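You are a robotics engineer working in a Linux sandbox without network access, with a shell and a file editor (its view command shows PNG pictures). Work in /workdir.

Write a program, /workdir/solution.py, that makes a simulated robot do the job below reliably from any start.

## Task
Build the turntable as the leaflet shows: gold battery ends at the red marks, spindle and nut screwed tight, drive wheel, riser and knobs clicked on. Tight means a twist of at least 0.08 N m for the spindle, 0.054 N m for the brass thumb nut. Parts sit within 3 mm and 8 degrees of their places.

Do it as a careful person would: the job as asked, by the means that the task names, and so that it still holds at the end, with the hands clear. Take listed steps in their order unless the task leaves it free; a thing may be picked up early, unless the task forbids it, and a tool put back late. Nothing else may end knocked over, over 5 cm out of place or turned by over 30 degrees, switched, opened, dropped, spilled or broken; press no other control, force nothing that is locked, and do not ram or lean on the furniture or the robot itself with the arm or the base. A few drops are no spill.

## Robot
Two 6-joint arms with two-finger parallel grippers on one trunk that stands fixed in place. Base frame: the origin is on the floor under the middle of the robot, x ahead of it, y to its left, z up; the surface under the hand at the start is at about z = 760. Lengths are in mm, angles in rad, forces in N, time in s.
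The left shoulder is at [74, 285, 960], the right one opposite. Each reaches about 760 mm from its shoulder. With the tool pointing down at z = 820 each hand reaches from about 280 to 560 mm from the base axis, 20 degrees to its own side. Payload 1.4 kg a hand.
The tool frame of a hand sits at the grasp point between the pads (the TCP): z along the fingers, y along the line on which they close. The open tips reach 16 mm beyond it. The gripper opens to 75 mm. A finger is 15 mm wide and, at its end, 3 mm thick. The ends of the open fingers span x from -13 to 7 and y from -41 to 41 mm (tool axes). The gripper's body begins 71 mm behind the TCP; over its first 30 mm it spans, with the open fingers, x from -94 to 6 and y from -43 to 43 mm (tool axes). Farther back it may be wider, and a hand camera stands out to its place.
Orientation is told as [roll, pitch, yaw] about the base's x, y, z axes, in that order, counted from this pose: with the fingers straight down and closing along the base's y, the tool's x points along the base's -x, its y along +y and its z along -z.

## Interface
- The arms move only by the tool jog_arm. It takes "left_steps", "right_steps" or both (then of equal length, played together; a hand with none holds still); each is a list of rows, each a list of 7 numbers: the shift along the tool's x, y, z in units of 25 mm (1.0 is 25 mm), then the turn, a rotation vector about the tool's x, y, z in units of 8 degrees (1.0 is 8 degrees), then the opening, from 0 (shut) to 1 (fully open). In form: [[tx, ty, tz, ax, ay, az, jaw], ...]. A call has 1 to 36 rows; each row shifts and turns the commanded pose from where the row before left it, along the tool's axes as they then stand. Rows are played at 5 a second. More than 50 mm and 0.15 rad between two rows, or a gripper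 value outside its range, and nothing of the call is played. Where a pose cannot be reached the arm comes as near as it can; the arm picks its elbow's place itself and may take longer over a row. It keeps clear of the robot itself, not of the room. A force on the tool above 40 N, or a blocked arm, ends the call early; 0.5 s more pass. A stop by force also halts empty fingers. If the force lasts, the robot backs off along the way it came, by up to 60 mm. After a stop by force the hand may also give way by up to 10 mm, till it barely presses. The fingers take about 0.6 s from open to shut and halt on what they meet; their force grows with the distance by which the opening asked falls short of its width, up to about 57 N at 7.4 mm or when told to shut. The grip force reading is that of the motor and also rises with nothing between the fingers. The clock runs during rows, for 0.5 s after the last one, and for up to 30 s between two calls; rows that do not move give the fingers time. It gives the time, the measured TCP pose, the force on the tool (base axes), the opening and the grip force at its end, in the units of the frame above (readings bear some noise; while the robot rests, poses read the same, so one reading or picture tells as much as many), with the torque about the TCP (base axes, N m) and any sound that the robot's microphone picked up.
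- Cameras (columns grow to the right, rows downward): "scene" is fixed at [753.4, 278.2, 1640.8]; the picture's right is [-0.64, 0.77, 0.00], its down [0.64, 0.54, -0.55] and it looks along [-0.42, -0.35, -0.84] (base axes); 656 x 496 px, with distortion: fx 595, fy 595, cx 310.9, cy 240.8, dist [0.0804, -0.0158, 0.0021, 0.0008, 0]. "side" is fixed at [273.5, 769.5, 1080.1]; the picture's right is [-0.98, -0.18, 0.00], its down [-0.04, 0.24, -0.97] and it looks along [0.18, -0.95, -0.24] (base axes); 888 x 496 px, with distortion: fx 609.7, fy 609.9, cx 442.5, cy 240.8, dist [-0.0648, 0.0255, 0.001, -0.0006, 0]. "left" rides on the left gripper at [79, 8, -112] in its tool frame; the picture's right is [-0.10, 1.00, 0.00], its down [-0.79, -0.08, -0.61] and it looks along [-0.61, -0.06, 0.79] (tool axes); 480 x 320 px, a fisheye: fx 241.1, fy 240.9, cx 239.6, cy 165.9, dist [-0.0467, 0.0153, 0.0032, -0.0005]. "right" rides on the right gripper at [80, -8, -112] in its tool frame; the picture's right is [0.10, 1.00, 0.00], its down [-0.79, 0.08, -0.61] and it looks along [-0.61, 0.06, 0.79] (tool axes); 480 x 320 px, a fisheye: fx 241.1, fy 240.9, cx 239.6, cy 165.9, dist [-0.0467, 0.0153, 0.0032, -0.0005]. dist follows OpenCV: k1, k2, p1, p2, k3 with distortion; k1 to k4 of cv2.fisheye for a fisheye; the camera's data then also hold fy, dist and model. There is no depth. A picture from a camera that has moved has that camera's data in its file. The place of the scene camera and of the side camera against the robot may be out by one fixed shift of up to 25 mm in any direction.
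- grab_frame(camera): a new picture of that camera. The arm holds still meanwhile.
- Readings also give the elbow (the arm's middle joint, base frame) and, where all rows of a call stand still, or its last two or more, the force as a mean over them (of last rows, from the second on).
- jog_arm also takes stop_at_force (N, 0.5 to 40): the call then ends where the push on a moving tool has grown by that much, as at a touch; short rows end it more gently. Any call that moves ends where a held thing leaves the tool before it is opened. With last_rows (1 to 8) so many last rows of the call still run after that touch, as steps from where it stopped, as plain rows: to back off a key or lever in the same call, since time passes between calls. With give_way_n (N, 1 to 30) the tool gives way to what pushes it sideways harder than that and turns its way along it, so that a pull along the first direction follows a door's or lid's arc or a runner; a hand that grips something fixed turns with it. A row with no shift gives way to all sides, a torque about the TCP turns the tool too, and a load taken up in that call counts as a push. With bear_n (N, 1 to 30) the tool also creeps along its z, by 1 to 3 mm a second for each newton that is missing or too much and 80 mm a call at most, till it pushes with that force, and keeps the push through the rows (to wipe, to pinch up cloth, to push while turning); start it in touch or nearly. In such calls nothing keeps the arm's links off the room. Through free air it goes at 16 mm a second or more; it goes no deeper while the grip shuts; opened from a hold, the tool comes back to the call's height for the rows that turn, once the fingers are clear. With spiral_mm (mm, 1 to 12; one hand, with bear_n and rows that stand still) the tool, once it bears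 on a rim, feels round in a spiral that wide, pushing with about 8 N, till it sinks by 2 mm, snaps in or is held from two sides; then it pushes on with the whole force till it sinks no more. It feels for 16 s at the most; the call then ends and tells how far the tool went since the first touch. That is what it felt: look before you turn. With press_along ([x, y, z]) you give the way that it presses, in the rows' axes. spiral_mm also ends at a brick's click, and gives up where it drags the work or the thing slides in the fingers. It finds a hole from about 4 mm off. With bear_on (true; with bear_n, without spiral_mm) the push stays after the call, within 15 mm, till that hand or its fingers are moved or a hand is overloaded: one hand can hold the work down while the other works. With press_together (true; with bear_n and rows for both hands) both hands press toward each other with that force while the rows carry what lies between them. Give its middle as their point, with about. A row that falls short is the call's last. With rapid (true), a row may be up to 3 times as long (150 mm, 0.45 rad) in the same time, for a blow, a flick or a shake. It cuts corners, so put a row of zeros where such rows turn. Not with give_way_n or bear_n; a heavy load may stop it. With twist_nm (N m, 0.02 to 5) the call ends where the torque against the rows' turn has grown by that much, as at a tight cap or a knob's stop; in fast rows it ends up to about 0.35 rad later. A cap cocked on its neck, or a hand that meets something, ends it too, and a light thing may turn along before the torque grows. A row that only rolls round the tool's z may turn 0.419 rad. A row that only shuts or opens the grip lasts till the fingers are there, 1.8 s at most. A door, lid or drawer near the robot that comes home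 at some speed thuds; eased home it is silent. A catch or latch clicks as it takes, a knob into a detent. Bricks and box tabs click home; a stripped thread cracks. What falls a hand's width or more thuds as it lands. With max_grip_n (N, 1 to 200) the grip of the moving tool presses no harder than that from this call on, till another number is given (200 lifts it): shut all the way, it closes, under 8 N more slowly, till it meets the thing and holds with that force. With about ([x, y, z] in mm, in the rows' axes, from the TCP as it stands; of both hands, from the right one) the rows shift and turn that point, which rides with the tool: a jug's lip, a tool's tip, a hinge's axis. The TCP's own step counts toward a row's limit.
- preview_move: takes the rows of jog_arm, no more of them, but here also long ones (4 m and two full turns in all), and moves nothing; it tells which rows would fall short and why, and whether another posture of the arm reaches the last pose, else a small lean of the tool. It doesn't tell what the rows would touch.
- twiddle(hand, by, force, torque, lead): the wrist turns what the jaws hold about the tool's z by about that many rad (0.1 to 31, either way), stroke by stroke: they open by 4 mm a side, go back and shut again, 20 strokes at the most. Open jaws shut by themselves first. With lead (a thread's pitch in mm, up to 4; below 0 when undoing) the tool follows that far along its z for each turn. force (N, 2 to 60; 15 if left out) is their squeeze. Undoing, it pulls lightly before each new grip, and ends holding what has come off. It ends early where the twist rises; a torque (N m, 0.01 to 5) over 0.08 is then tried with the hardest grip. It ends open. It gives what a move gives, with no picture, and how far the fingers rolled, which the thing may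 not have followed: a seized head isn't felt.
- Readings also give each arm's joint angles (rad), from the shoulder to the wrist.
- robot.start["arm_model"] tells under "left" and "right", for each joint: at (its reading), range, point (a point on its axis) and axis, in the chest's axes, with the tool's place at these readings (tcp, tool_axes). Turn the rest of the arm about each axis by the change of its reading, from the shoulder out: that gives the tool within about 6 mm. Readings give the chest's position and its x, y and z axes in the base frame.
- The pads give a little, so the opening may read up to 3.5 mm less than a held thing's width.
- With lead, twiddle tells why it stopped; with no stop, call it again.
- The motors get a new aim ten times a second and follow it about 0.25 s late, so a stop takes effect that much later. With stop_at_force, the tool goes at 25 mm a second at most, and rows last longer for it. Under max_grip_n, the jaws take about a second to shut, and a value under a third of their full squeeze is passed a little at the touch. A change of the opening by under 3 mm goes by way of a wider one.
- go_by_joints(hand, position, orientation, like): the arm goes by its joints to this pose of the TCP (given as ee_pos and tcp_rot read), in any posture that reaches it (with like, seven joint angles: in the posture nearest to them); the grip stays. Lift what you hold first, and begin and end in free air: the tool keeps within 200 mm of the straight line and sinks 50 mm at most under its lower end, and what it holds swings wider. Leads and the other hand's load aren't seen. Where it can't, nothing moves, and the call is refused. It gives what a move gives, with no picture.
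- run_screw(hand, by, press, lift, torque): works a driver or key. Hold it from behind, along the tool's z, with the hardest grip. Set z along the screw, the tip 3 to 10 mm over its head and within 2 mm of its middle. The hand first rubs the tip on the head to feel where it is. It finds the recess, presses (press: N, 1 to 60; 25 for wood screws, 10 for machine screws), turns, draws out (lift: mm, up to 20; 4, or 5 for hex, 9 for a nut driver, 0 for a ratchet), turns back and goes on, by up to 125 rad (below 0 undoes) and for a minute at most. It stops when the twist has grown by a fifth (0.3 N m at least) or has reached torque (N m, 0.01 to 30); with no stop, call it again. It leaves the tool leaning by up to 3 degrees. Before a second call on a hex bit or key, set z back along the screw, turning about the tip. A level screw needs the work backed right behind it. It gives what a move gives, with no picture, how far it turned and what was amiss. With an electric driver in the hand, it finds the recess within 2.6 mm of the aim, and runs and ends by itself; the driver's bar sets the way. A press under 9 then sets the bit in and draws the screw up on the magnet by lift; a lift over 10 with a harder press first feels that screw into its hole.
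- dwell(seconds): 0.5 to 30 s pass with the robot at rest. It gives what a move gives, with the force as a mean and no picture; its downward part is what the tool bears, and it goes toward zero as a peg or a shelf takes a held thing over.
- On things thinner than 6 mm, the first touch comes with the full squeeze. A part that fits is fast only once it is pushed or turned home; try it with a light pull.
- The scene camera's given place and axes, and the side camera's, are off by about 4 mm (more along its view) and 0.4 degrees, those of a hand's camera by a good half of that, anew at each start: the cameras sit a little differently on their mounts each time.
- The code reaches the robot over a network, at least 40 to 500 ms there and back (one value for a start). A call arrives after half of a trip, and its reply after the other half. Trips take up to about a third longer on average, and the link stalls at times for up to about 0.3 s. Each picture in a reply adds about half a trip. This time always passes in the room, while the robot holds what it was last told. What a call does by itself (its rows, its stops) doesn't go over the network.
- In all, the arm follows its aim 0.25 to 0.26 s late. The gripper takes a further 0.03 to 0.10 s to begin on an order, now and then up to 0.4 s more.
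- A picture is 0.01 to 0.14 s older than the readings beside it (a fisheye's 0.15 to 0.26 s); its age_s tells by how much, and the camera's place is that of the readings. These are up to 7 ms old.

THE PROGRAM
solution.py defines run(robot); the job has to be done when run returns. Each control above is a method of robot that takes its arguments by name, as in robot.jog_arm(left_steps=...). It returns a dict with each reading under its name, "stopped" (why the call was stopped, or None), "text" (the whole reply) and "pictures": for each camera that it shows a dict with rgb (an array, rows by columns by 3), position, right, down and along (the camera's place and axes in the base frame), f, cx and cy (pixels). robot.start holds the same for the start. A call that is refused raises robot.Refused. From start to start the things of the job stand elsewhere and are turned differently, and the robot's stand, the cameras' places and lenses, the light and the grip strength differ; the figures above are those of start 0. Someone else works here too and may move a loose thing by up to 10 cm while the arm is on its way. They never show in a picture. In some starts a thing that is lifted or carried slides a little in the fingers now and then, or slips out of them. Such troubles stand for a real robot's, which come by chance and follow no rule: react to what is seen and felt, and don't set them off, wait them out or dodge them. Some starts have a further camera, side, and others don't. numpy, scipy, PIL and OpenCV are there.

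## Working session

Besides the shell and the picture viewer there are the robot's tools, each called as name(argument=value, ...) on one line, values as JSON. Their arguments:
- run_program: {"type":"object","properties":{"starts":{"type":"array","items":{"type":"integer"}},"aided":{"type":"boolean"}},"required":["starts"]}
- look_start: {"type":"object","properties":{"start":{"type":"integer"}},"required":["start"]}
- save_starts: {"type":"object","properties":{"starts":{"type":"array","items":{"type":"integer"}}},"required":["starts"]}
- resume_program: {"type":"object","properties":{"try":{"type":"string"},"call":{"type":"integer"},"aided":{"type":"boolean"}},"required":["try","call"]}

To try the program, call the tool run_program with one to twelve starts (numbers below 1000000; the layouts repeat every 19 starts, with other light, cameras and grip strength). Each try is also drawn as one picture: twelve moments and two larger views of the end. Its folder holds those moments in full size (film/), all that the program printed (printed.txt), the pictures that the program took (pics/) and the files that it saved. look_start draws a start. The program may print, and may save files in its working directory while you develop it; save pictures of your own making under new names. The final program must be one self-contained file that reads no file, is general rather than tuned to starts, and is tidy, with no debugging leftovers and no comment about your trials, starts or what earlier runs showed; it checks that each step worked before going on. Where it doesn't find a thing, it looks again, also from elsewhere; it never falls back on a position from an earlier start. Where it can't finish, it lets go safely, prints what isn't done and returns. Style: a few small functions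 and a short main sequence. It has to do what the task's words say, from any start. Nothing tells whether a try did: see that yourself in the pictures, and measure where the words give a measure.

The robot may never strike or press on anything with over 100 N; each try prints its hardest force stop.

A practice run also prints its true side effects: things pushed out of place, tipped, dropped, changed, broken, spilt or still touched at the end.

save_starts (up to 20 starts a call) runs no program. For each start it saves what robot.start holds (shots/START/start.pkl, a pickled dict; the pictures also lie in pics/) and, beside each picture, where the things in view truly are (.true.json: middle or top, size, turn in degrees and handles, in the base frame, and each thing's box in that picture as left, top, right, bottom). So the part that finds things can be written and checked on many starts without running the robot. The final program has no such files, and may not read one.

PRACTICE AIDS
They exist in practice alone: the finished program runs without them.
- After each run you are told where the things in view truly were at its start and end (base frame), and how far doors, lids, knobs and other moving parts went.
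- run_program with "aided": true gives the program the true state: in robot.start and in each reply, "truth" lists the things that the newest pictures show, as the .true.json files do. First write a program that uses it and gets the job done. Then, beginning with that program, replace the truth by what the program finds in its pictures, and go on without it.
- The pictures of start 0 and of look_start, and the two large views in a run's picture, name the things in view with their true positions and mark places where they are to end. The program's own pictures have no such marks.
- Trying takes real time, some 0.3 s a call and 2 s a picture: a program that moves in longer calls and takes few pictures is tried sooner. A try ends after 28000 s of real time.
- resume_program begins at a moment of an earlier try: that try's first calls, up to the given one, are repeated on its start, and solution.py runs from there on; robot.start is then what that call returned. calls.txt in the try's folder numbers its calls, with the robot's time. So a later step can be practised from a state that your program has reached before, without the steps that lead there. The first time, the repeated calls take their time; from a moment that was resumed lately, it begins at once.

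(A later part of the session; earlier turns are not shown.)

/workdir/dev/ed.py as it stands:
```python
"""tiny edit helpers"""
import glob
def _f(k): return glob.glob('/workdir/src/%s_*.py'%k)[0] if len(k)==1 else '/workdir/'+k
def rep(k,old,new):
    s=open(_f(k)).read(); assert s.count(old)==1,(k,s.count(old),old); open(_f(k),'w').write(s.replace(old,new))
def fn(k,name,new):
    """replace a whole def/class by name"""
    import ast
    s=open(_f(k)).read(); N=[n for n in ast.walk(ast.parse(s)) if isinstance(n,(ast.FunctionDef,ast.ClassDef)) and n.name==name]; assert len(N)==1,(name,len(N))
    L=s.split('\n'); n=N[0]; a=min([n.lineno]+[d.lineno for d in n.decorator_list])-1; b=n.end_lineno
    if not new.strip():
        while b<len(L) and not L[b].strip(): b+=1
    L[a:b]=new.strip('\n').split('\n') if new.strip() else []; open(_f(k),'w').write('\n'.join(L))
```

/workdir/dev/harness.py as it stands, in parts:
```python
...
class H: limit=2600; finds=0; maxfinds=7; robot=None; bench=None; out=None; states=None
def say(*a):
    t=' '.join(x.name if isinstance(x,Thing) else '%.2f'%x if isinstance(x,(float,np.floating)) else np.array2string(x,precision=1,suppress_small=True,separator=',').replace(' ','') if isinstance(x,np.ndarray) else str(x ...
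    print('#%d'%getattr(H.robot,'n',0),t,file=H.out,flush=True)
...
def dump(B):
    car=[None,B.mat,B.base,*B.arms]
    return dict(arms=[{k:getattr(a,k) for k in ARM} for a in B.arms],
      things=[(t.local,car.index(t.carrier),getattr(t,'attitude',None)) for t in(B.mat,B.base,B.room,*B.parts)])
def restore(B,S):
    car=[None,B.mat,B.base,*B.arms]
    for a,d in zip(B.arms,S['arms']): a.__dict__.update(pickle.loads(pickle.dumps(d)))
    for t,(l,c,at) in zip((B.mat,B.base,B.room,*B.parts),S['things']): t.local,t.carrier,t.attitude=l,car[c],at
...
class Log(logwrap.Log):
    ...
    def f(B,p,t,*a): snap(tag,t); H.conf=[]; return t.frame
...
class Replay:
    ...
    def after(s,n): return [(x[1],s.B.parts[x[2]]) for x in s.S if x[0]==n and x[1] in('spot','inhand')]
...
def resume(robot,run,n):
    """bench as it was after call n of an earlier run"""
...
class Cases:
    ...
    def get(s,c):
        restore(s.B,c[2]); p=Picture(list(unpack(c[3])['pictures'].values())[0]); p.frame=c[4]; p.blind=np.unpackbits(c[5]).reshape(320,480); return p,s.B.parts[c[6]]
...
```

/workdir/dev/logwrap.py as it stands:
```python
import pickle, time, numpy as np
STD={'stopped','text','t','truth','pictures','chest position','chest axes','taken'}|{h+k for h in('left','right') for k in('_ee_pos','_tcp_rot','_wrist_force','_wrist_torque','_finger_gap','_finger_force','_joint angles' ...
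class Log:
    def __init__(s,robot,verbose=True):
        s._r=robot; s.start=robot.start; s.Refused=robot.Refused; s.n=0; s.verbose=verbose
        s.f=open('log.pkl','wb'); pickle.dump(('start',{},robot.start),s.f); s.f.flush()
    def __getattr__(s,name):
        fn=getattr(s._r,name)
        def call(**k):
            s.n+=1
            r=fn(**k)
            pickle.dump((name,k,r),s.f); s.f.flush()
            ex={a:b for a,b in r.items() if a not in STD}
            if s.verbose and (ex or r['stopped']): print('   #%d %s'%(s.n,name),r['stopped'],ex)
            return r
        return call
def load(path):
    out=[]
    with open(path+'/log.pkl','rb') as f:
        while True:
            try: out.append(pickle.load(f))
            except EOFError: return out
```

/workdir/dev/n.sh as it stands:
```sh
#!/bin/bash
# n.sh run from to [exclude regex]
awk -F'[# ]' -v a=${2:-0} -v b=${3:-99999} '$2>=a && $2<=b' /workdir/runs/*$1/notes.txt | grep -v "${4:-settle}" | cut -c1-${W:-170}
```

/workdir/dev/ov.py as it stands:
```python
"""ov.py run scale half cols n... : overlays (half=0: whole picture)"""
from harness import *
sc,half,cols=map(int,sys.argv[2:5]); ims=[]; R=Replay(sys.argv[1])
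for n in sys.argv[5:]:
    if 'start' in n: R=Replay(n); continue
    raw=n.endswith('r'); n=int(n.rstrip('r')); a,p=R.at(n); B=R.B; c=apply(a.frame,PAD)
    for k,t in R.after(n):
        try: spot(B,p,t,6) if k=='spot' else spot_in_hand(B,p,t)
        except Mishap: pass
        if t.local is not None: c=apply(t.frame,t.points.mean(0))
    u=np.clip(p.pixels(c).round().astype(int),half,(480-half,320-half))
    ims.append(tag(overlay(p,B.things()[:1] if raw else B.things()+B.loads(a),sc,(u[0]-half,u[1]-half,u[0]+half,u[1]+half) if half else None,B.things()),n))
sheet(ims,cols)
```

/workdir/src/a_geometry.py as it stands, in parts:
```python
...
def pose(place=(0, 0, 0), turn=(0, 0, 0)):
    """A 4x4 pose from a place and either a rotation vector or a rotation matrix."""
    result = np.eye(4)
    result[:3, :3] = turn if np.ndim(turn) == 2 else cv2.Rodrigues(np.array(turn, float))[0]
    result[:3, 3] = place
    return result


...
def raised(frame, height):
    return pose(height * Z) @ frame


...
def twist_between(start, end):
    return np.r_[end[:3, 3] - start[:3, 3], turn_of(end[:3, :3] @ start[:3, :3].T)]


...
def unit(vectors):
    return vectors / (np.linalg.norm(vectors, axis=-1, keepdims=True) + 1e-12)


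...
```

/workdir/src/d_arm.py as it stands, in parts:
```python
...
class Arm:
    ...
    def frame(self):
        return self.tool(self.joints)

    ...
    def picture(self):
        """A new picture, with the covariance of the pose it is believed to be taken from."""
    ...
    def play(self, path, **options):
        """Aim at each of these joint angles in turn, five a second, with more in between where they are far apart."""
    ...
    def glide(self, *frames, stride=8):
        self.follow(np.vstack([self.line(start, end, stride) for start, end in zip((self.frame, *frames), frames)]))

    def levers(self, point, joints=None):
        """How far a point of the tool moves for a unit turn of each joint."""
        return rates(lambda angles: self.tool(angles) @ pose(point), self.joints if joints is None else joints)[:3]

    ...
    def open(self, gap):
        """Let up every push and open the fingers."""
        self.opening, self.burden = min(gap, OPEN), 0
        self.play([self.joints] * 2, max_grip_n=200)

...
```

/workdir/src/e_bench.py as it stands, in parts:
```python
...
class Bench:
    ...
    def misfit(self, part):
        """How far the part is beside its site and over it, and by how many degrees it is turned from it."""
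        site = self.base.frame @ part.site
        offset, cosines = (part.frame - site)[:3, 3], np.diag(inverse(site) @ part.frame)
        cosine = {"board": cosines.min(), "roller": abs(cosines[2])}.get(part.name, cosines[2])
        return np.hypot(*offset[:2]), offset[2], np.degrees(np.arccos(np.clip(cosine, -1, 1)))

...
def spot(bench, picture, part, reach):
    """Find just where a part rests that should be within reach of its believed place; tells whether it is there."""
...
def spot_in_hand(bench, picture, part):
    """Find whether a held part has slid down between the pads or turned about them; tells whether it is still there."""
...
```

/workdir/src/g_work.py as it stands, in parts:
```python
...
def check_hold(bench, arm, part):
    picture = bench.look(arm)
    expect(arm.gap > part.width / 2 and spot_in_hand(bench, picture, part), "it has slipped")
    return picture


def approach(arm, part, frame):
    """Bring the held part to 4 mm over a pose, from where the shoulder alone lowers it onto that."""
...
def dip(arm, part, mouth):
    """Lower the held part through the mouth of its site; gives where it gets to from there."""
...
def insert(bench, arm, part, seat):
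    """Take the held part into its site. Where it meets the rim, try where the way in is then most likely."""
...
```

View /workdir/v/a.png

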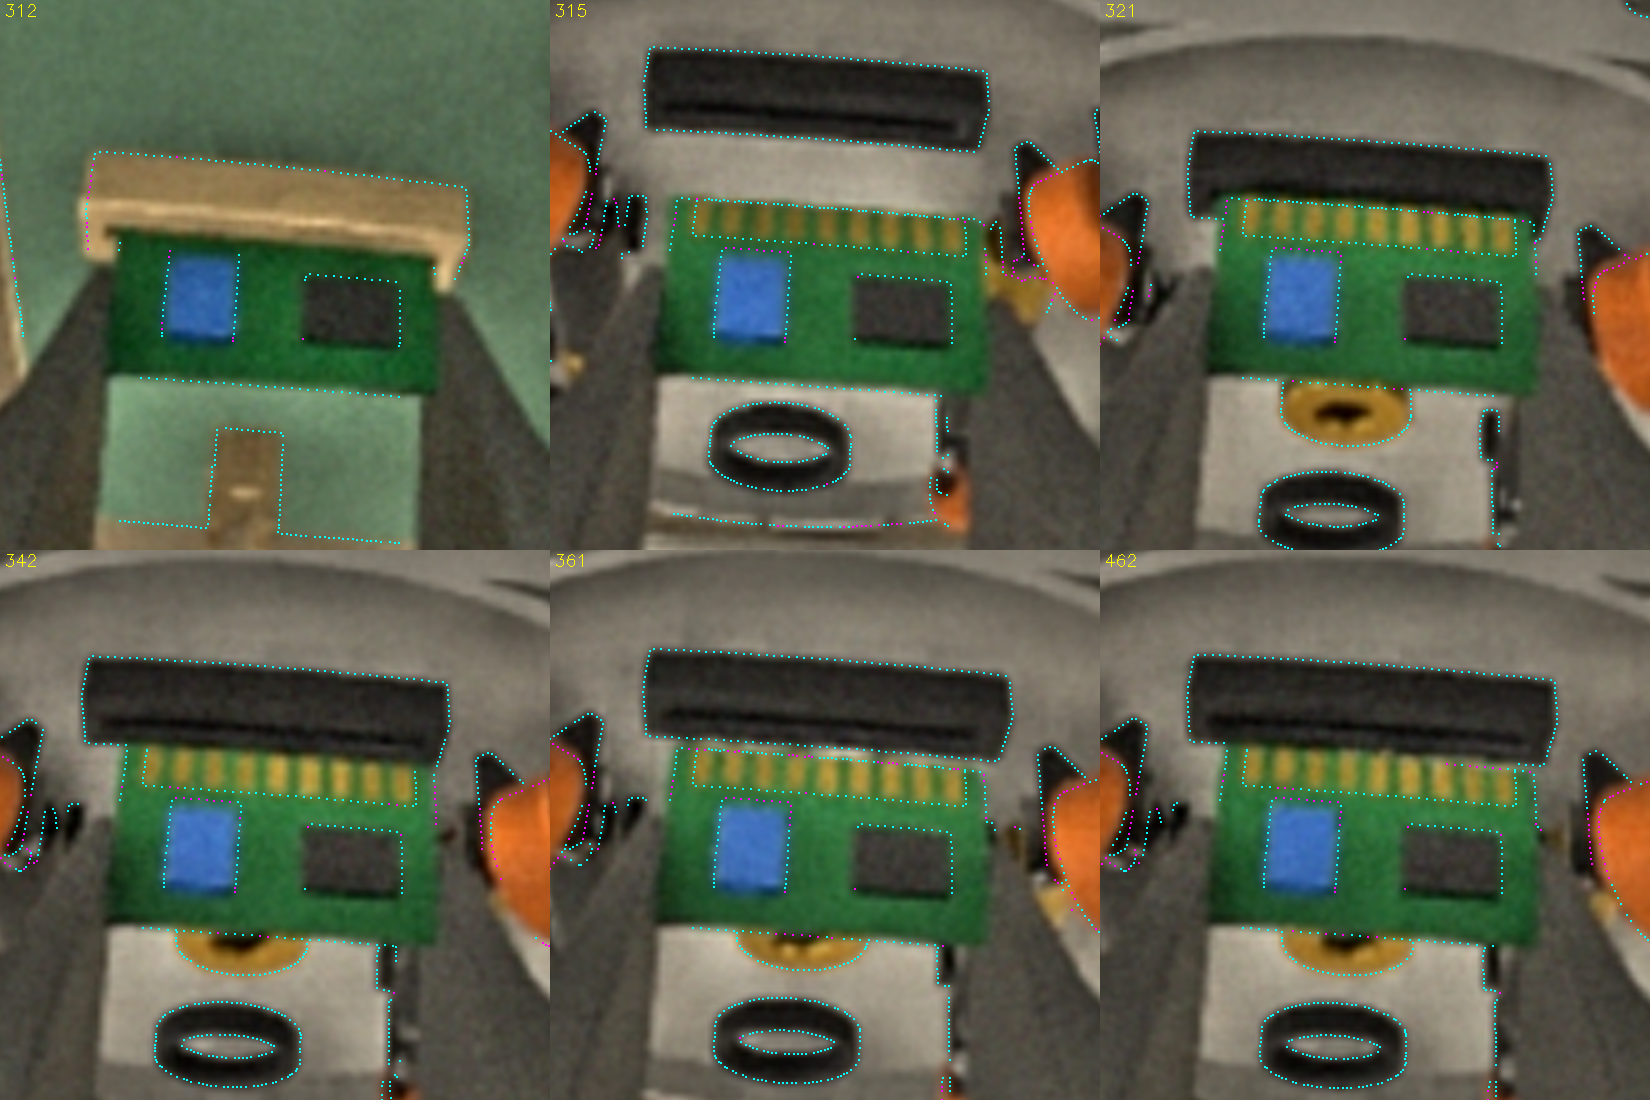

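```bash
cd /workdir; cat > solution.py <<'E'
import sys; sys.path.insert(0,'/workdir/dev')
from harness import *
def run(robot):
    run_,n,i=('018_start54',321,6) if os.getcwd().endswith('54') else ('018_start38',313,8)
    robot,B=resume(robot,run_,n); a=B.arms[1]; p=B.parts[i]; H.out=sys.stdout; quiet=open('notes.txt','w'); rng=np.random.default_rng(1)
    for k in range(12):
        H.out=quiet
        approach(a,p,raised(B.base.frame@p.site,p.depth)); check_hold(B,a,p)
        mouth=raised(B.base.frame@p.site,p.depth); aim=np.r_[rng.normal(0,1,2),0]; F=(4,7)[k%2]
        r=dip(a,p,pose(aim)@mouth)+aim; out=[r]; foot=p.local[:3,3]
        rest=a.joints.copy(); J=a.levers(foot)
        for lat in(.5,1,1.5,2,2.5,3):
            if out[-1][2]<-2.5 or np.hypot(*out[-1][:2])>5: break
            th=np.arange(1,9)*np.pi/4; f=np.c_[lat*np.cos(th),lat*np.sin(th),-F+0*th]
            try: a.play(rest+f@J/STIFFNESS)
            except Mishap as m: print(m)
            out.append((p.frame-mouth)[:3,3])
        fz=a.reply['right_wrist_force'][2]
        H.out=sys.stdout; say(F,*out,fz); H.out=quiet
        a.play([a.joints])
        a.glide(raised(a.frame,p.depth+4-B.misfit(p)[1]))
E
```

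```text
(no output)
```

resume_program(try="018_start54", call=321)

```text
start 54: the program ran to its end; ended at 632 s after 201 calls; force stops 0; side effects: turn circuit is still touched; picture: runs/019_start54/film.png
truly, at the start (base frame, mm): roller middle [532.0, -42.0, 783.0], turned -90.0 degrees; roller middle [532.0, -98.0, 783.0], turned -90.0 degrees; roller middle [532.0, -154.0, 783.0], turned -90.0 degrees; roller middle [532.0, -210.0, 783.0], turned -90.0 degrees; battery middle [378.0, -41.0, 779.0], turned -90.0 degrees; battery middle [378.0, -93.0, 779.0], turned -90.0 degrees; circuit board middle [456.0, -212.0, 784.0], turned -90.0 degrees; motor middle [284.0, -224.0, 772.0], turned 175.0 degrees; ball bearing middle [358.0, 240.0, 780.0], turned -90.0 degrees; turntable platter middle [480.0, 310.0, 782.0], turned -90.0 degrees; spacer washer middle [358.0, 295.0, 779.0], turned -90.0 degrees; drive wheel middle [472.0, -90.0, 774.0], turned -57.0 degrees; spindle middle [425.0, -173.0, 799.0], turned -5.0 degrees; brass thumb nut middle [278.0, 285.0, 766.0], turned -127.0 degrees; display riser middle [363.0, 467.0, 783.0], turned 62.0 degrees; control knob middle [282.0, -110.0, 767.0], turned -37.0 degrees
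truly, at the end (base frame, mm): roller middle [508.0, 141.0, 797.0], turned -45.0 degrees; roller middle [426.0, 141.0, 797.0], turned 45.0 degrees; roller middle [508.0, 59.0, 797.0], turned -135.0 degrees; roller middle [426.0, 59.0, 797.0], turned -45.0 degrees; battery middle [466.0, 136.0, 786.0], turned 90.0 degrees; battery middle [468.0, 65.0, 786.0], turned -90.0 degrees; circuit board middle [417.0, 101.0, 805.0], turned -92.0 degrees; motor middle [284.0, -224.0, 772.0], turned 175.0 degrees; ball bearing middle [358.0, 240.0, 780.0], turned -90.0 degrees; turntable platter middle [480.0, 310.0, 782.0], turned -90.0 degrees; spacer washer middle [358.0, 295.0, 779.0], turned -90.0 degrees; drive wheel middle [472.0, -90.0, 774.0], turned -57.0 degrees; spindle middle [425.0, -173.0, 799.0], turned -5.0 degrees; brass thumb nut middle [278.0, 285.0, 766.0], turned -127.0 degrees; display riser middle [363.0, 467.0, 783.0], turned 62.0 degrees; control knob middle [282.0, -110.0, 767.0], turned -37.0 degrees
#332 4 [0.6,0.7,-1.9] [2.2,-0.8,-6.1] 1.20
#349 7 [0.9,-0.2,-1.6] [0.8,0.3,-6.9] 3.80
#364 4 [2.1,0.2,-0.4] [1.5,0.5,-3.5] 1.30
#383 7 [0.3,0.6,0.] [0.1,0.6,-0.1] [0.,0.6,-0.] [-0.3,0.7,-0.] [-0.3,0.5,-0.2] [0.3,-0.1,-1.1] [0.7,0.3,-6.5] 5.90
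#400 4 [-0.1,0.4,-0.1] [0.4,-0.1,-0.5] [-0.4,0.1,-0.5] [0.8,0.1,-1.1] [1.,0.2,-0.9] [0.9,-0.,-3.3] 0.30
#418 7 [-1.,1.4,-0.2] [-1.,1.7,0.4] [-0.9,1.7,0.3] [-0.3,1.,-0.4] [-0.3,1.2,-0.1] [0.7,-0.2,-1.] [0.8,-0.1,-6.6] 2.70
#440 4 [0.,0.8,0.3] [1.2,-0.2,0.7] [0.1,0.3,0.3] [0.8,0.9,0.6] [1.2,-0.3,-0.9] [1.3,-0.2,-0.9] [1.3,-0.4,-0.2] 2.20
#457 7 [-0.6,1.5,0.4] [-0.9,2.3,0.5] [-0.2,1.7,0.4] [-0.5,1.9,0.5] [-0.6,1.5,0.2] [-1.2,0.7,0.6] [2.3,5.3,0.4] 5.20
#470 4 [0.9,0.9,-0.4] [0.6,0.1,-2.5] 0.40
#490 7 [-1.1,1.9,1.] [-0.5,1.3,1.7] [0.5,0.5,1.3] [-0.2,1.,1.3] [-0.7,1.,1.1] [-0.4,1.2,1.5] [1.9,6.4,1.] 7.50
#503 4 [-0.3,0.,-0.1] [-0.6,0.1,-0.2] [-0.3,-0.1,-0.2] [0.5,0.1,-0.8] [0.4,0.1,-4.7] -0.30
#520 7 [1.,2.,-1.4] [2.4,0.7,-1.4] [2.,1.,-1.3] [2.1,1.2,-1.1] [1.7,0.9,-1.2] [1.1,0.5,-1.9] [2.1,0.3,-1.6] 7.50
```

resume_program(try="018_start38", call=313)

```text
start 38: the program ran to its end; ended at 569 s after 152 calls; force stops 0; side effects: turn drive is still touched; picture: runs/020_start38/film.png
truly, at the start (base frame, mm): roller middle [532.0, -142.0, 783.0], turned -90.0 degrees; roller middle [532.0, -198.0, 783.0], turned -90.0 degrees; roller middle [532.0, -254.0, 783.0], turned -90.0 degrees; roller middle [532.0, -310.0, 783.0], turned -90.0 degrees; battery middle [378.0, -141.0, 779.0], turned -90.0 degrees; battery middle [378.0, -193.0, 779.0], turned -90.0 degrees; circuit board middle [456.0, -312.0, 784.0], turned -90.0 degrees; motor middle [492.0, -431.0, 772.0], turned -37.0 degrees; ball bearing middle [358.0, 140.0, 780.0], turned -90.0 degrees; turntable platter middle [480.0, 210.0, 782.0], turned -90.0 degrees; spacer washer middle [358.0, 195.0, 779.0], turned -90.0 degrees; drive wheel middle [458.0, -197.0, 774.0],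 turned -90.0 degrees; spindle middle [411.0, -262.0, 799.0], turned -171.0 degrees; brass thumb nut middle [317.0, 164.0, 766.0], turned -115.0 degrees; display riser middle [334.0, 288.0, 786.0], turned 95.0 degrees; control knob middle [378.0, -250.0, 776.0], turned -90.0 degrees
truly, at the end (base frame, mm): roller middle [508.0, 41.0, 797.0], turned -45.0 degrees; roller middle [426.0, 41.0, 797.0], turned -137.0 degrees; roller middle [508.0, -41.0, 797.0], turned -136.0 degrees; roller middle [426.0, -42.0, 797.0], turned -45.0 degrees; battery middle [466.0, 36.0, 786.0], turned 90.0 degrees; battery middle [466.0, -36.0, 786.0], turned -90.0 degrees; circuit board middle [415.0, 0.0, 793.0], turned -90.0 degrees; motor middle [526.0, 0.0, 800.0], turned 42.0 degrees; ball bearing middle [358.0, 140.0, 780.0], turned -90.0 degrees; turntable platter middle [480.0, 210.0, 782.0], turned -90.0 degrees; spacer washer middle [358.0, 195.0, 779.0], turned -90.0 degrees; drive wheel middle [526.0, 0.0, 810.0], turned -87.0 degrees; spindle middle [411.0, -262.0, 799.0], turned -171.0 degrees; brass thumb nut middle [317.0, 164.0, 766.0], turned -115.0 degrees; display riser middle [334.0, 288.0, 786.0], turned 95.0 degrees; control knob middle [378.0, -250.0, 776.0], turned -90.0 degrees
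#323 4 [-0.,0.3,-3.9] 0.80
#336 7 [0.1,-1.4,-1.5] [0.1,-1.1,-8.4] 6.10
#354 4 [-1.,0.3,-2.] [0.4,-0.4,-7.8] 0.50
#366 7 [-0.6,0.,-2.6] 2.40
#378 4 [-0.1,-0.8,-4.2] 0.50
#390 7 [-0.1,0.3,-5.6] 0.40
#402 4 [-0.9,1.1,-4.1] 0.10
#415 7 [-0.9,1.1,-1.2] [-0.5,1.,-7.] 3.20
#423 4 [-0.4,-1.2,-2.7] 0.30
#435 7 [-1.,0.9,-1.9] [-0.3,0.9,-7.3] 5.50
#447 4 [-0.4,0.4,-7.4] 1.70
#463 7 [-0.3,1.3,-3.1] 1.00
```

```bash
cd /workdir; grep -h 'inhand\|SLID' runs/019_start54/notes.txt runs/020_start38/notes.txt; grep -h look runs/020_start38/notes.txt | tail -3
```

```text
#323   inhand 1.30 1.28 223 [-0.4,0.,-0.1,0.,1.2,0.] 39.20
#340   inhand 1.28 1.23 162 [0.5,-0.,0.,-0.,-1.5,-0.] 39.20
#360   inhand 1.13 1.18 165 [1.3,-0.,0.2,-0.1,-4.1,-0.1] 39.10
#375   inhand 1.31 1.28 223 [-0.5,0.,-0.,0.,1.7,0.] 39.10
#394   inhand 1.30 1.25 223 [-0.3,0.,0.1,0.,1.,0.] 39.10
#405   inhand 1.28 1.25 163 [0.1,-0.,0.1,-0.,-0.3,-0.] 39.10
#426   inhand 1.30 1.25 162 [0.1,-0.,0.1,-0.,-0.4,-0.] 39.10
#445   inhand 1.21 1.23 170 [0.7,-0.,0.2,-0.,-2.1,-0.] 39.00
#461   inhand 1.31 1.28 221 [-0.6,0.,0.1,0.,2.,0.] 39.00
#479   inhand 1.31 1.27 220 [-0.6,0.,0.2,0.,1.8,0.] 39.00
#497   inhand 1.29 1.28 219 [-0.7,0.,0.2,0.,2.3,-0.] 39.00
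#510   inhand 1.30 1.26 222 [-0.6,0.,0.1,0.,2.,0.] 39.00
#315   inhand 1.11 1.10 102 [-0.1,-0.,-0.,-0.4,1.1,0.] 28.40
#331   inhand 1.10 1.09 102 [-0.1,-0.,-0.1,-0.4,1.1,0.] 28.40
#347   inhand 1.05 1.06 101 [-0.1,-0.,0.,-0.4,1.1,-0.] 28.40
#360   inhand 1.06 1.09 102 [-0.2,-0.1,0.,-0.5,1.5,0.] 28.40
#374   inhand 1.06 1.10 102 [-0.2,-0.1,0.,-0.5,1.5,-0.] 28.40
#389   inhand 1.06 1.09 102 [-0.2,-0.1,0.,-0.6,1.6,-0.] 28.40
#399   inhand 1.06 1.10 102 [-0.2,-0.1,0.,-0.5,1.3,0.] 28.40
#410   inhand 1.06 1.10 101 [-0.2,-0.1,0.,-0.5,1.5,0.] 28.40
#421   inhand 1.06 1.10 101 [-0.2,-0.1,0.,-0.6,1.6,0.] 28.40
#431   inhand 1.06 1.09 102 [-0.1,-0.1,0.,-0.5,1.3,0.] 28.40
#442   inhand 1.06 1.10 102 [-0.1,-0.1,0.,-0.5,1.3,-0.] 28.40
#455   inhand 1.05 1.08 102 [-0.1,-0.1,0.,-0.4,1.2,-0.] 28.40
#431   look r 0.86 1384 [0.1,0.4,0.5,0.1,-0.1,0.] base [0.2,-0.5,-0.1]
#442   look r 0.86 1374 [0.1,-0.5,0.1,-0.,0.,-0.] base [0.,-0.,-0.2]
#455   look r 0.86 1361 [0.,0.4,0.1,0.1,-0.,0.] base [0.2,-0.3,-0.1]
```

```bash
cd /workdir; dev/n.sh 018_start45 772 807 xxx; dev/n.sh 018_start45 348 600 'settle\|look\|SEARCH\|FIND'; cd dev;  python ov.py 018_start45 6 40 4 774 782 785 785r 788 788r 804 804r >/dev/null
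```

```text
#772   look l 0.78 1010 [0.4,-0.1,-0.,-0.1,-0.1,0.] base [-0.4,-0.3,-0.1]
#772   spot platter 0.92 0.93 542 [-0.2,0.2,0.]
#772 PLAN washer 12 left (0, 10) base (0, -110) t=1425
#774   look l 0.91 891 [0.,-0.4,-0.2,0.,0.,-0.] base [-0.3,-0.4,-0.1]
#774   spot washer 1.40 1.40 97 [0.1,0.,0.]
#780   settle 5 [-0.9,-0.4,-0.6]
#781   shut 18.60 21.80 [-0.3,-0.3,0.2,-0.,0.1,-0.2]
#782   look l 0.85 797 [0.5,0.1,0.2,-0.,-0.1,0.1] base [-0.3,-0.2,-0.1]
#782   spot washer 0.83 0.82 57 [0.8,-0.8,-0.]
#785   look l 0.84 977 [-0.5,-0.,-0.5,-0.1,0.1,0.1] base [-0.5,-0.3,0.2]
#785   SLID 0.69 0.92 66 [-0.6,-1.7,-0.3,-25.4,9.4,0.1] 18.60
#787   settle 1 [0.1,-1.3,-0.1]
#788   look l 0.89 804 [0.5,-0.6,0.4,0.,-0.2,-0.1] base [-0.6,0.4,0.2]
#788   SLID 0.82 1.17 60 [0.4,1.1,-5.4,11.3,-4.3,0.1] 18.60
#791   settle 3 [-0.7,0.7,-1.6]
#792 DIP washer 0 [0.,0.] [-0.9,1.2,-4.2]
#796   press 4.00 [-1.8,-1.3,-0.2,-0.1,0.2,-0.1]
#796 PRESSED [1.6,10.3,14.6]
#799   press 6.00 [-0.7,-0.8,-0.1,0.,0.1,-0.2]
#799 PRESSED [1.3,3.8,15.3]
#802   press 8.00 [0.7,2.1,0.4,0.2,0.,0.2]
#802 PRESSED [0.6,4.1,15.6]
#802   MISHAP in push_home it does not go home
#804   look l 0.80 1086 [-0.6,-0.3,0.1,0.,0.2,-0.2] base [-0.5,0.2,0.]
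#804   SLID 0.86 1.08 67 [0.3,0.6,-10.7,3.3,-1.3,0.] 18.60
#807 FIND washer t=1475
#348   spot wheel 1.24 1.24 158 [-0.6,0.,-0.]
#348 PLAN spindle 9 right (6, 60) mat (6, 135) t=483
#351   spot spindle 0.61 0.64 176 [-2.8,1.,-3.6]
#359   shut 6.80 50.20 [-2.,0.1,-3.1,-0.5,0.5,-0.1]
#359   MISHAP in grasp the fingers missed it
#404 PLAN spindle 9 left (13, -120) mat (9, 0) t=623
#407   spot spindle 0.80 0.76 203 [-1.3,2.1,-2.7]
#414   shut 20.50 22.80 [1.9,-2.7,0.9,-0.5,-0.6,-0.]
#415   spot spindle 0.75 0.74 148 [1.6,-1.5,1.7]
#418   inhand 0.68 0.72 145 [0.6,0.1,-3.9,-0.1,9.3,0.2] 20.50
#421 PLAN spindle 9 left (54, 0) mat (-45, 130) t=678
#423   spot spindle 0.63 0.68 169 [-4.2,0.5,0.4]
#428   shut 6.50 50.10 [-0.8,1.7,-0.7,0.4,-0.2,0.1]
#428   MISHAP in grasp the fingers missed it
#471 PLAN spindle 9 left (0, -110) base (0, 60) t=781
#474   NOSPOT spindle 0.44 0.39 106 [0.,0.,0.]
#474   MISHAP in grasp it is not where it was seen
#515 PLAN spindle 9 right (54, -1) mat (-45, -70) t=875
#518   spot spindle 0.69 0.75 174 [-4.,-0.1,0.8]
#527   shut 6.80 23.90 [-0.9,-0.5,-0.9,-0.1,-0.1,0.]
#527   MISHAP in grasp the fingers missed it
#571 PLAN spindle 9 left (55, 1) mat (-45, 130) t=1007
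#574   spot spindle 0.62 0.65 165 [-0.7,-0.2,0.1]
#578   shut 20.50 22.20 [0.6,-1.2,0.2,-0.5,-0.2,-0.]
#579   spot spindle 0.75 0.73 87 [-0.1,0.2,1.1]
#582   inhand 0.85 0.82 63 [0.7,-0.8,3.7,-2.3,-2.,0.] 20.50
#585 PLAN spindle 9 left (-5, -50) base (-5, 60) t=1059
#587   spot spindle 0.48 0.70 144 [-2.4,-2.5,0.]
#592   shut 20.50 22.20 [-0.2,-0.5,0.5,0.2,-0.2,0.1]
#593   spot spindle 0.73 0.58 138 [1.4,0.5,-0.]
#596   inhand 0.51 0.47 127 [0.4,0.7,-0.5,2.1,-1.2,-0.] 20.50
#600   inhand 0.59 0.58 122 [-0.6,-1.,-0.1,-2.9,1.7,-0.] 20.50
```

View /workdir/v/a.png

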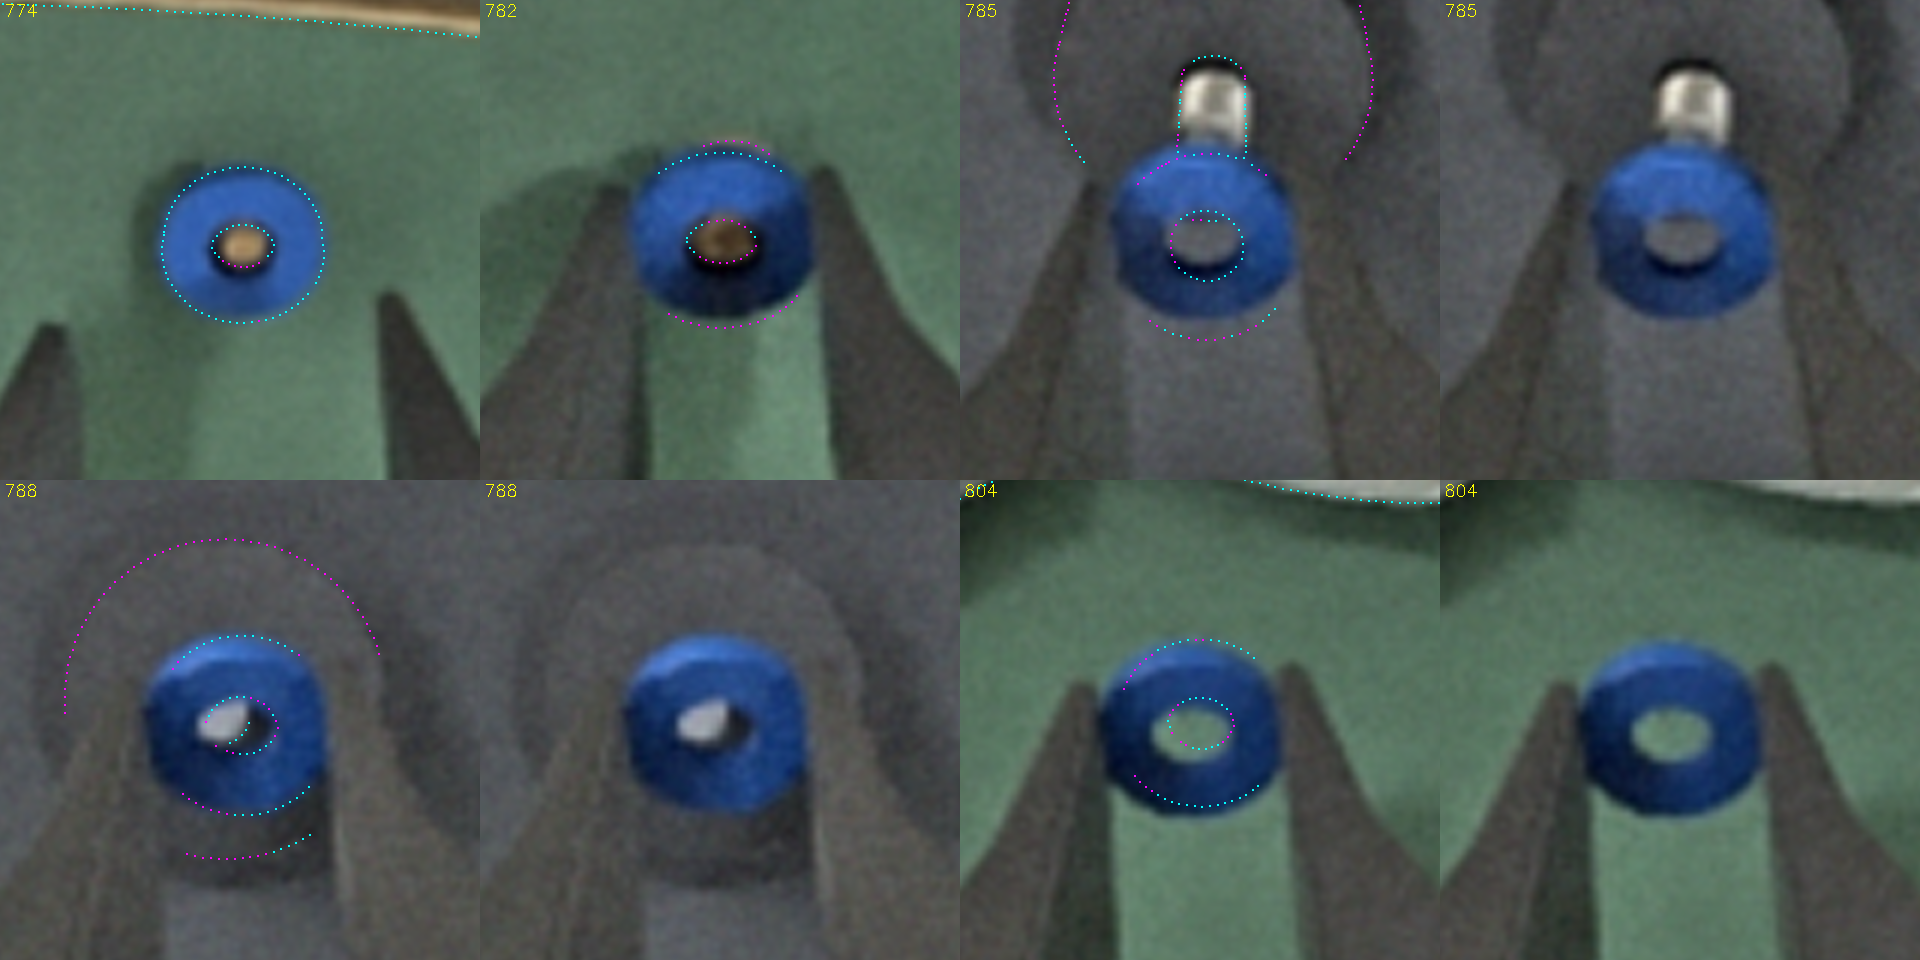

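```bash
cd /workdir/dev; cat t52.py mkbench.py cv.py | cut -c1-260;  python ov.py 018_start45 4 60 4 351 407 415 423 518 574 579 587 >/dev/null
```

```text
from harness import *
import collections
K=Cases(); B=K.B; D=collections.defaultdict(list); t0=time.time()
for c in K.C:
    p,t=K.get(c); f=t.frame
    if c[7]=='spot':
        spot(B,p,t,6); m=max(x[0] for x in H.conf); D[t.name,'site' if t.carrier is B.base else 'pick'].append((m,c[0][9:],c[1]))
        t.frame=pose((25,20,0))@f; spot(B,p,t,12); D[t.name,'xfar'].append((-max(x[0] for x in H.conf),c[0][9:],c[1]))
    else:
        spot_in_hand(B,p,t); D[t.name,'hand'].append((H.conf[0][0],c[0][9:],c[1])); D[t.name,'xgain'].append((H.conf[0][0]-H.conf[1][0],c[0][9:],c[1]))
for k,v in sorted(D.items()): v.sort(); print(*k,len(v),'med %.2f'%v[len(v)//2][0],*['%.2f@%s:%d'%x for x in v[:3]])
print(time.time()-t0,len(K.C))
"""collect (state, picture, part, kind) cases from runs"""
from harness import *
C=[]
for run in sys.argv[1:]:
    R=Replay(run); last=None; B=R.B
    for n,k,i,st in R.S:
        if k not in('spot','inhand') or (k,i)==last==('inhand',i) or R.L[n][0]!='grab_frame': continue
        last=k,i
        for j,p in enumerate(B.parts):
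            l,c,at=st['things'][3+j]
            if c==2 and p.twist is None: st['things'][3+j]=(p.site,c,at)
        restore(B,st); R.n=n; a=B.arms[R.L[n][1]['camera']=='right']; F=a.frame@a.mount; a.mount_twists=[0]*9; p=a.picture()[0]
        C.append((run,n,st,R.L[n][2],F,np.packbits(p.blind),i,k))
pickle.dump(C,open('/tmp/cases.pkl','wb')); print(len(C))
"""cv.py scale half cols start:n ... overlays of cases"""
from harness import *
sc,half,cols=map(int,sys.argv[1:4]); K=Cases(); B=K.B; ims=[]
for w in sys.argv[4:]:
    s,n=w.split(':'); c=[c for c in K.C if c[0].endswith('start'+s) and c[1]==int(n)][0]; p,t=K.get(c)
    u=np.clip(p.pixels(apply(t.frame,t.points.mean(0))).round().astype(int),half,(480-half,320-half))
    ims.append(tag(overlay(p,B.things()+sum(map(B.loads,B.arms),[]),sc,(u[0]-half,u[1]-half,u[0]+half,u[1]+half) if half else None,B.things()),w))
sheet(ims,cols)
```

View /workdir/v/a.png

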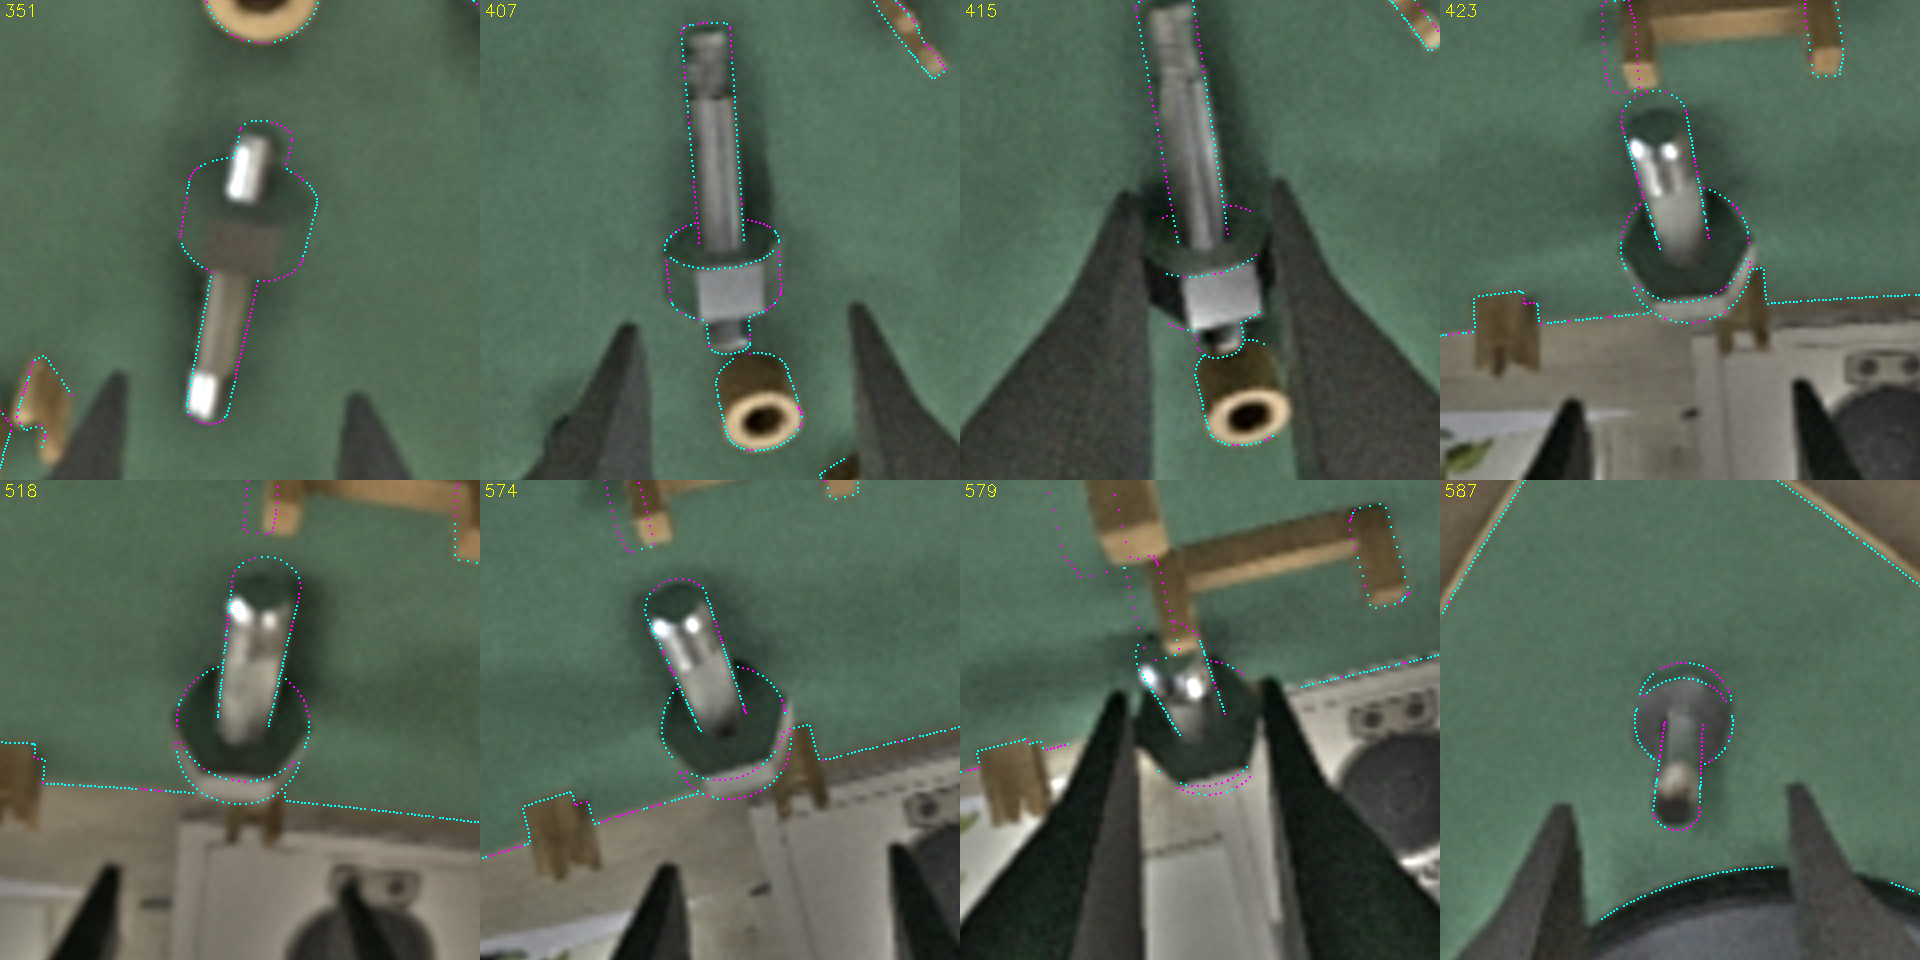

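```bash
cd /workdir/dev; cat > mkbench.py <<'E'
"""collect (state, picture, part, kind) cases from runs"""
from harness import *
C=[]
for run in sys.argv[1:]:
    R=Replay(run); cnt=0; B=R.B; held={}
    for n,k,i,st in R.S:
        if k not in('spot','inhand') or R.L[n][0]!='grab_frame': continue
        cnt=cnt+1 if k=='inhand' else 0
        if cnt==1: held=st['things'][3+i]
        if cnt>2: continue
        if cnt: st['things'][3+i]=held
        restore(B,st); R.n=n; a=B.arms[R.L[n][1]['camera']=='right']; F=a.frame@a.mount; a.mount_twists=[0]*9; p=a.picture()[0]
        C.append((run,n,st,R.L[n][2],F,np.packbits(p.blind),i,'shut' if k=='spot' and not a.opening else k))
pickle.dump(C,open('/tmp/cases.pkl','wb')); print(len(C))
E
cat > t52.py <<'E'
from harness import *
import collections
from multiprocessing import Pool
K=Cases(); B=K.B; D=collections.defaultdict(list)
def one(c):
    p,t=K.get(c); f=t.frame; out=[]
    if c[7]!='inhand':
        spot(B,p,t,6); out.append(('site' if t.carrier is B.base else c[7],max(x[0] for x in H.conf)))
        t.frame=pose((25,20,0))@f; spot(B,p,t,12); out.append(('xfar',-max(x[0] for x in H.conf)))
    else:
        spot_in_hand(B,p,t); out+=[('hand',H.conf[0][0]),('xgain',H.conf[0][0]-H.conf[1][0])]
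        t.frame=raised(f,3); spot_in_hand(B,p,t); out+=[('gain3',H.conf[1][0]-H.conf[0][0]),('xerr3',-np.linalg.norm(twist_between(f,H.conf[1][1])*[1,1,1,15,15,15]))]
    return [((t.name,k),(v,c[0][9:],c[1])) for k,v in out]
with Pool(2) as P:
    for k,v in sum(P.map(one,K.C),[]): D[k].append(v)
for name in dict.fromkeys(p.name for p in B.parts):
    print('%-8s'%name,*['%s %.0f/%.0f@%s:%d'%(k,100*abs(sorted(v)[len(v)//2][0]),100*abs(min(v)[0]),*min(v)[1:]) for (n,k),v in sorted(D.items()) if n==name])
E
python mkbench.py 018_start38 018_start45 018_start54; time python t52.py
cat > /tmp/e1.py <<'E'
import sys; sys.path.insert(0,'/workdir/dev')
from ed import *
fn('b','expect_steps','''
    def expect_steps(self, before, after):
        """Note the steps between these colours. Where their hues differ only the hue counts, as shade does not change it."""
        hue_step = unit(after[:, :3]) - unit(before[:, :3])
        self.shine = np.maximum(before, after)[:, 3:]
        metal_on_mat = ((before == GREEN) | (after == GREEN)).all(1, keepdims=True) & (self.shine > 0.6)
        self.by_hue = metal_on_mat | (np.linalg.norm(hue_step, axis=1, keepdims=True) > 0.16)
        self.step = unit(np.where(self.by_hue, hue_step, (after - before)[:, :3]))
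''')
E
python /tmp/e1.py; python t52.py
```

```text
266
roller   gain3 52/30@45:49 hand 134/106@45:163 shut 119/116@54:42 site 127/113@38:658 spot 136/131@45:87 xerr3 32/603@45:97 xfar 6/78@45:160 xgain 0/5@45:49
battery  gain3 48/32@38:193 hand 115/69@38:223 shut 115/106@38:188 site 114/105@54:279 spot 120/111@45:205 xerr3 27/335@38:223 xfar 13/49@54:281 xgain 0/48@38:223
board    gain3 76/58@38:252 hand 117/101@45:278 shut 113/93@45:266 site 98/62@38:658 spot 110/97@45:259 xerr3 36/458@38:252 xfar 19/4@38:658 xgain 0/7@38:252
motor    gain3 53/37@38:284 hand 80/60@38:284 shut 98/73@38:273 site 89/61@45:738 spot 98/68@38:267 xerr3 80/92@45:301 xfar 8/78@38:658 xgain 5/7@45:301
wheel    gain3 85/80@45:336 hand 121/117@38:313 shut 125/118@38:304 site 124/120@38:658 spot 128/126@38:459 xerr3 31/37@38:307 xfar 15/30@45:331 xgain 0/1@38:307
spindle  gain3 11/0@45:582 hand 66/55@45:596 shut 75/72@38:488 site 81/68@38:658 spot 70/54@45:474 xerr3 170/472@45:418 xfar 38/55@45:704 xgain 2/11@38:493
bearing  gain3 52/22@45:717 hand 84/81@38:617 shut 91/89@45:714 site 79/75@45:738 spot 88/83@45:706 xerr3 52/196@45:721 xfar 24/57@45:714 xgain 10/0@38:617
platter  gain3 57/47@38:671 hand 123/114@45:764 shut 129/107@45:757 site 111/93@45:772 spot 105/23@45:740 xerr3 16/28@45:760 xfar 41/49@45:751 xgain 2/1@45:760
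washer   gain3 31/15@38:695 hand 96/68@45:785 shut 88/83@45:782 site 126/91@38:967 spot 136/127@38:685 xerr3 595/788@45:785 xfar 8/91@45:821 xgain 1/19@45:785
nut      gain3 74/46@45:874 hand 143/116@45:870 shut 135/122@45:867 site 135/91@38:967 spot 131/130@38:717 xerr3 22/85@45:874 xfar 7/78@45:1059 xgain 0/4@45:874
knob     gain3 50/43@38:913 hand 95/83@45:991 shut 115/95@45:1016 site 107/91@45:1059 spot 125/114@45:983 xerr3 108/227@45:991 xfar 21/93@38:937 xgain 9/19@38:886
riser    gain3 41/37@45:1041 hand 109/103@38:949 shut 125/113@38:946 site 119/112@45:1055 spot 134/122@38:940 xerr3 18/27@45:1043 xfar 20/36@45:1038 xgain 0/2@45:1041
roller   gain3 60/46@45:74 hand 131/101@45:169 shut 126/116@45:69 site 133/117@45:738 spot 136/129@45:87 xerr3 44/254@45:169 xfar 6/73@45:160 xgain 0/14@45:163
battery  gain3 48/31@45:218 hand 117/71@38:223 shut 114/112@54:291 site 118/107@45:738 spot 117/113@45:205 xerr3 51/385@38:226 xfar 9/49@54:281 xgain 0/44@38:223
board    gain3 82/75@45:269 hand 119/105@45:278 shut 124/86@45:266 site 102/67@45:738 spot 118/118@54:308 xerr3 42/92@38:252 xfar 21/4@38:243 xgain 0/8@38:252
motor    gain3 63/53@38:284 hand 86/69@38:284 shut 97/75@38:273 site 89/61@45:738 spot 102/73@38:267 xerr3 39/72@38:276 xfar 12/71@38:658 xgain 2/5@45:306
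wheel    gain3 65/55@38:307 hand 107/98@38:307 shut 111/107@38:304 site 112/103@45:738 spot 125/123@45:321 xerr3 49/64@45:334 xfar 15/28@45:331 xgain 2/4@45:336
spindle  gain3 17/0@45:596 hand 67/44@45:596 shut 73/72@45:415 site 82/48@38:658 spot 70/55@45:474 xerr3 146/481@45:418 xfar 39/55@45:704 xgain 5/10@38:493
bearing  gain3 52/29@45:717 hand 82/80@45:721 shut 92/79@45:714 site 89/80@38:658 spot 94/80@45:706 xerr3 24/174@45:721 xfar 24/61@45:714 xgain 3/4@38:617
platter  gain3 57/47@38:671 hand 123/114@45:764 shut 129/107@45:757 site 111/93@45:772 spot 105/23@45:740 xerr3 16/28@45:760 xfar 41/49@45:751 xgain 2/1@45:760
washer   gain3 79/25@45:788 hand 124/119@45:788 shut 122/113@38:692 site 134/91@38:967 spot 143/138@38:685 xerr3 76/690@45:788 xfar 4/91@38:967 xgain 3/9@45:824
nut      gain3 76/50@45:870 hand 143/116@45:870 shut 133/114@45:867 site 129/91@38:967 spot 134/125@45:864 xerr3 32/83@45:874 xfar 29/11@38:724 xgain 1/2@45:870
knob     gain3 48/42@38:915 hand 95/83@45:991 shut 107/79@45:1016 site 107/91@45:1059 spot 121/111@45:1007 xerr3 107/227@45:991 xfar 21/93@38:937 xgain 9/18@38:881
riser    gain3 45/37@45:1041 hand 109/103@38:949 shut 125/113@38:946 site 119/112@45:1055 spot 134/122@38:940 xerr3 22/27@45:1043 xfar 20/36@45:1038 xgain 0/2@45:1041
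real	0m21.191s
user	0m40.335s
sys	0m0.279s
```

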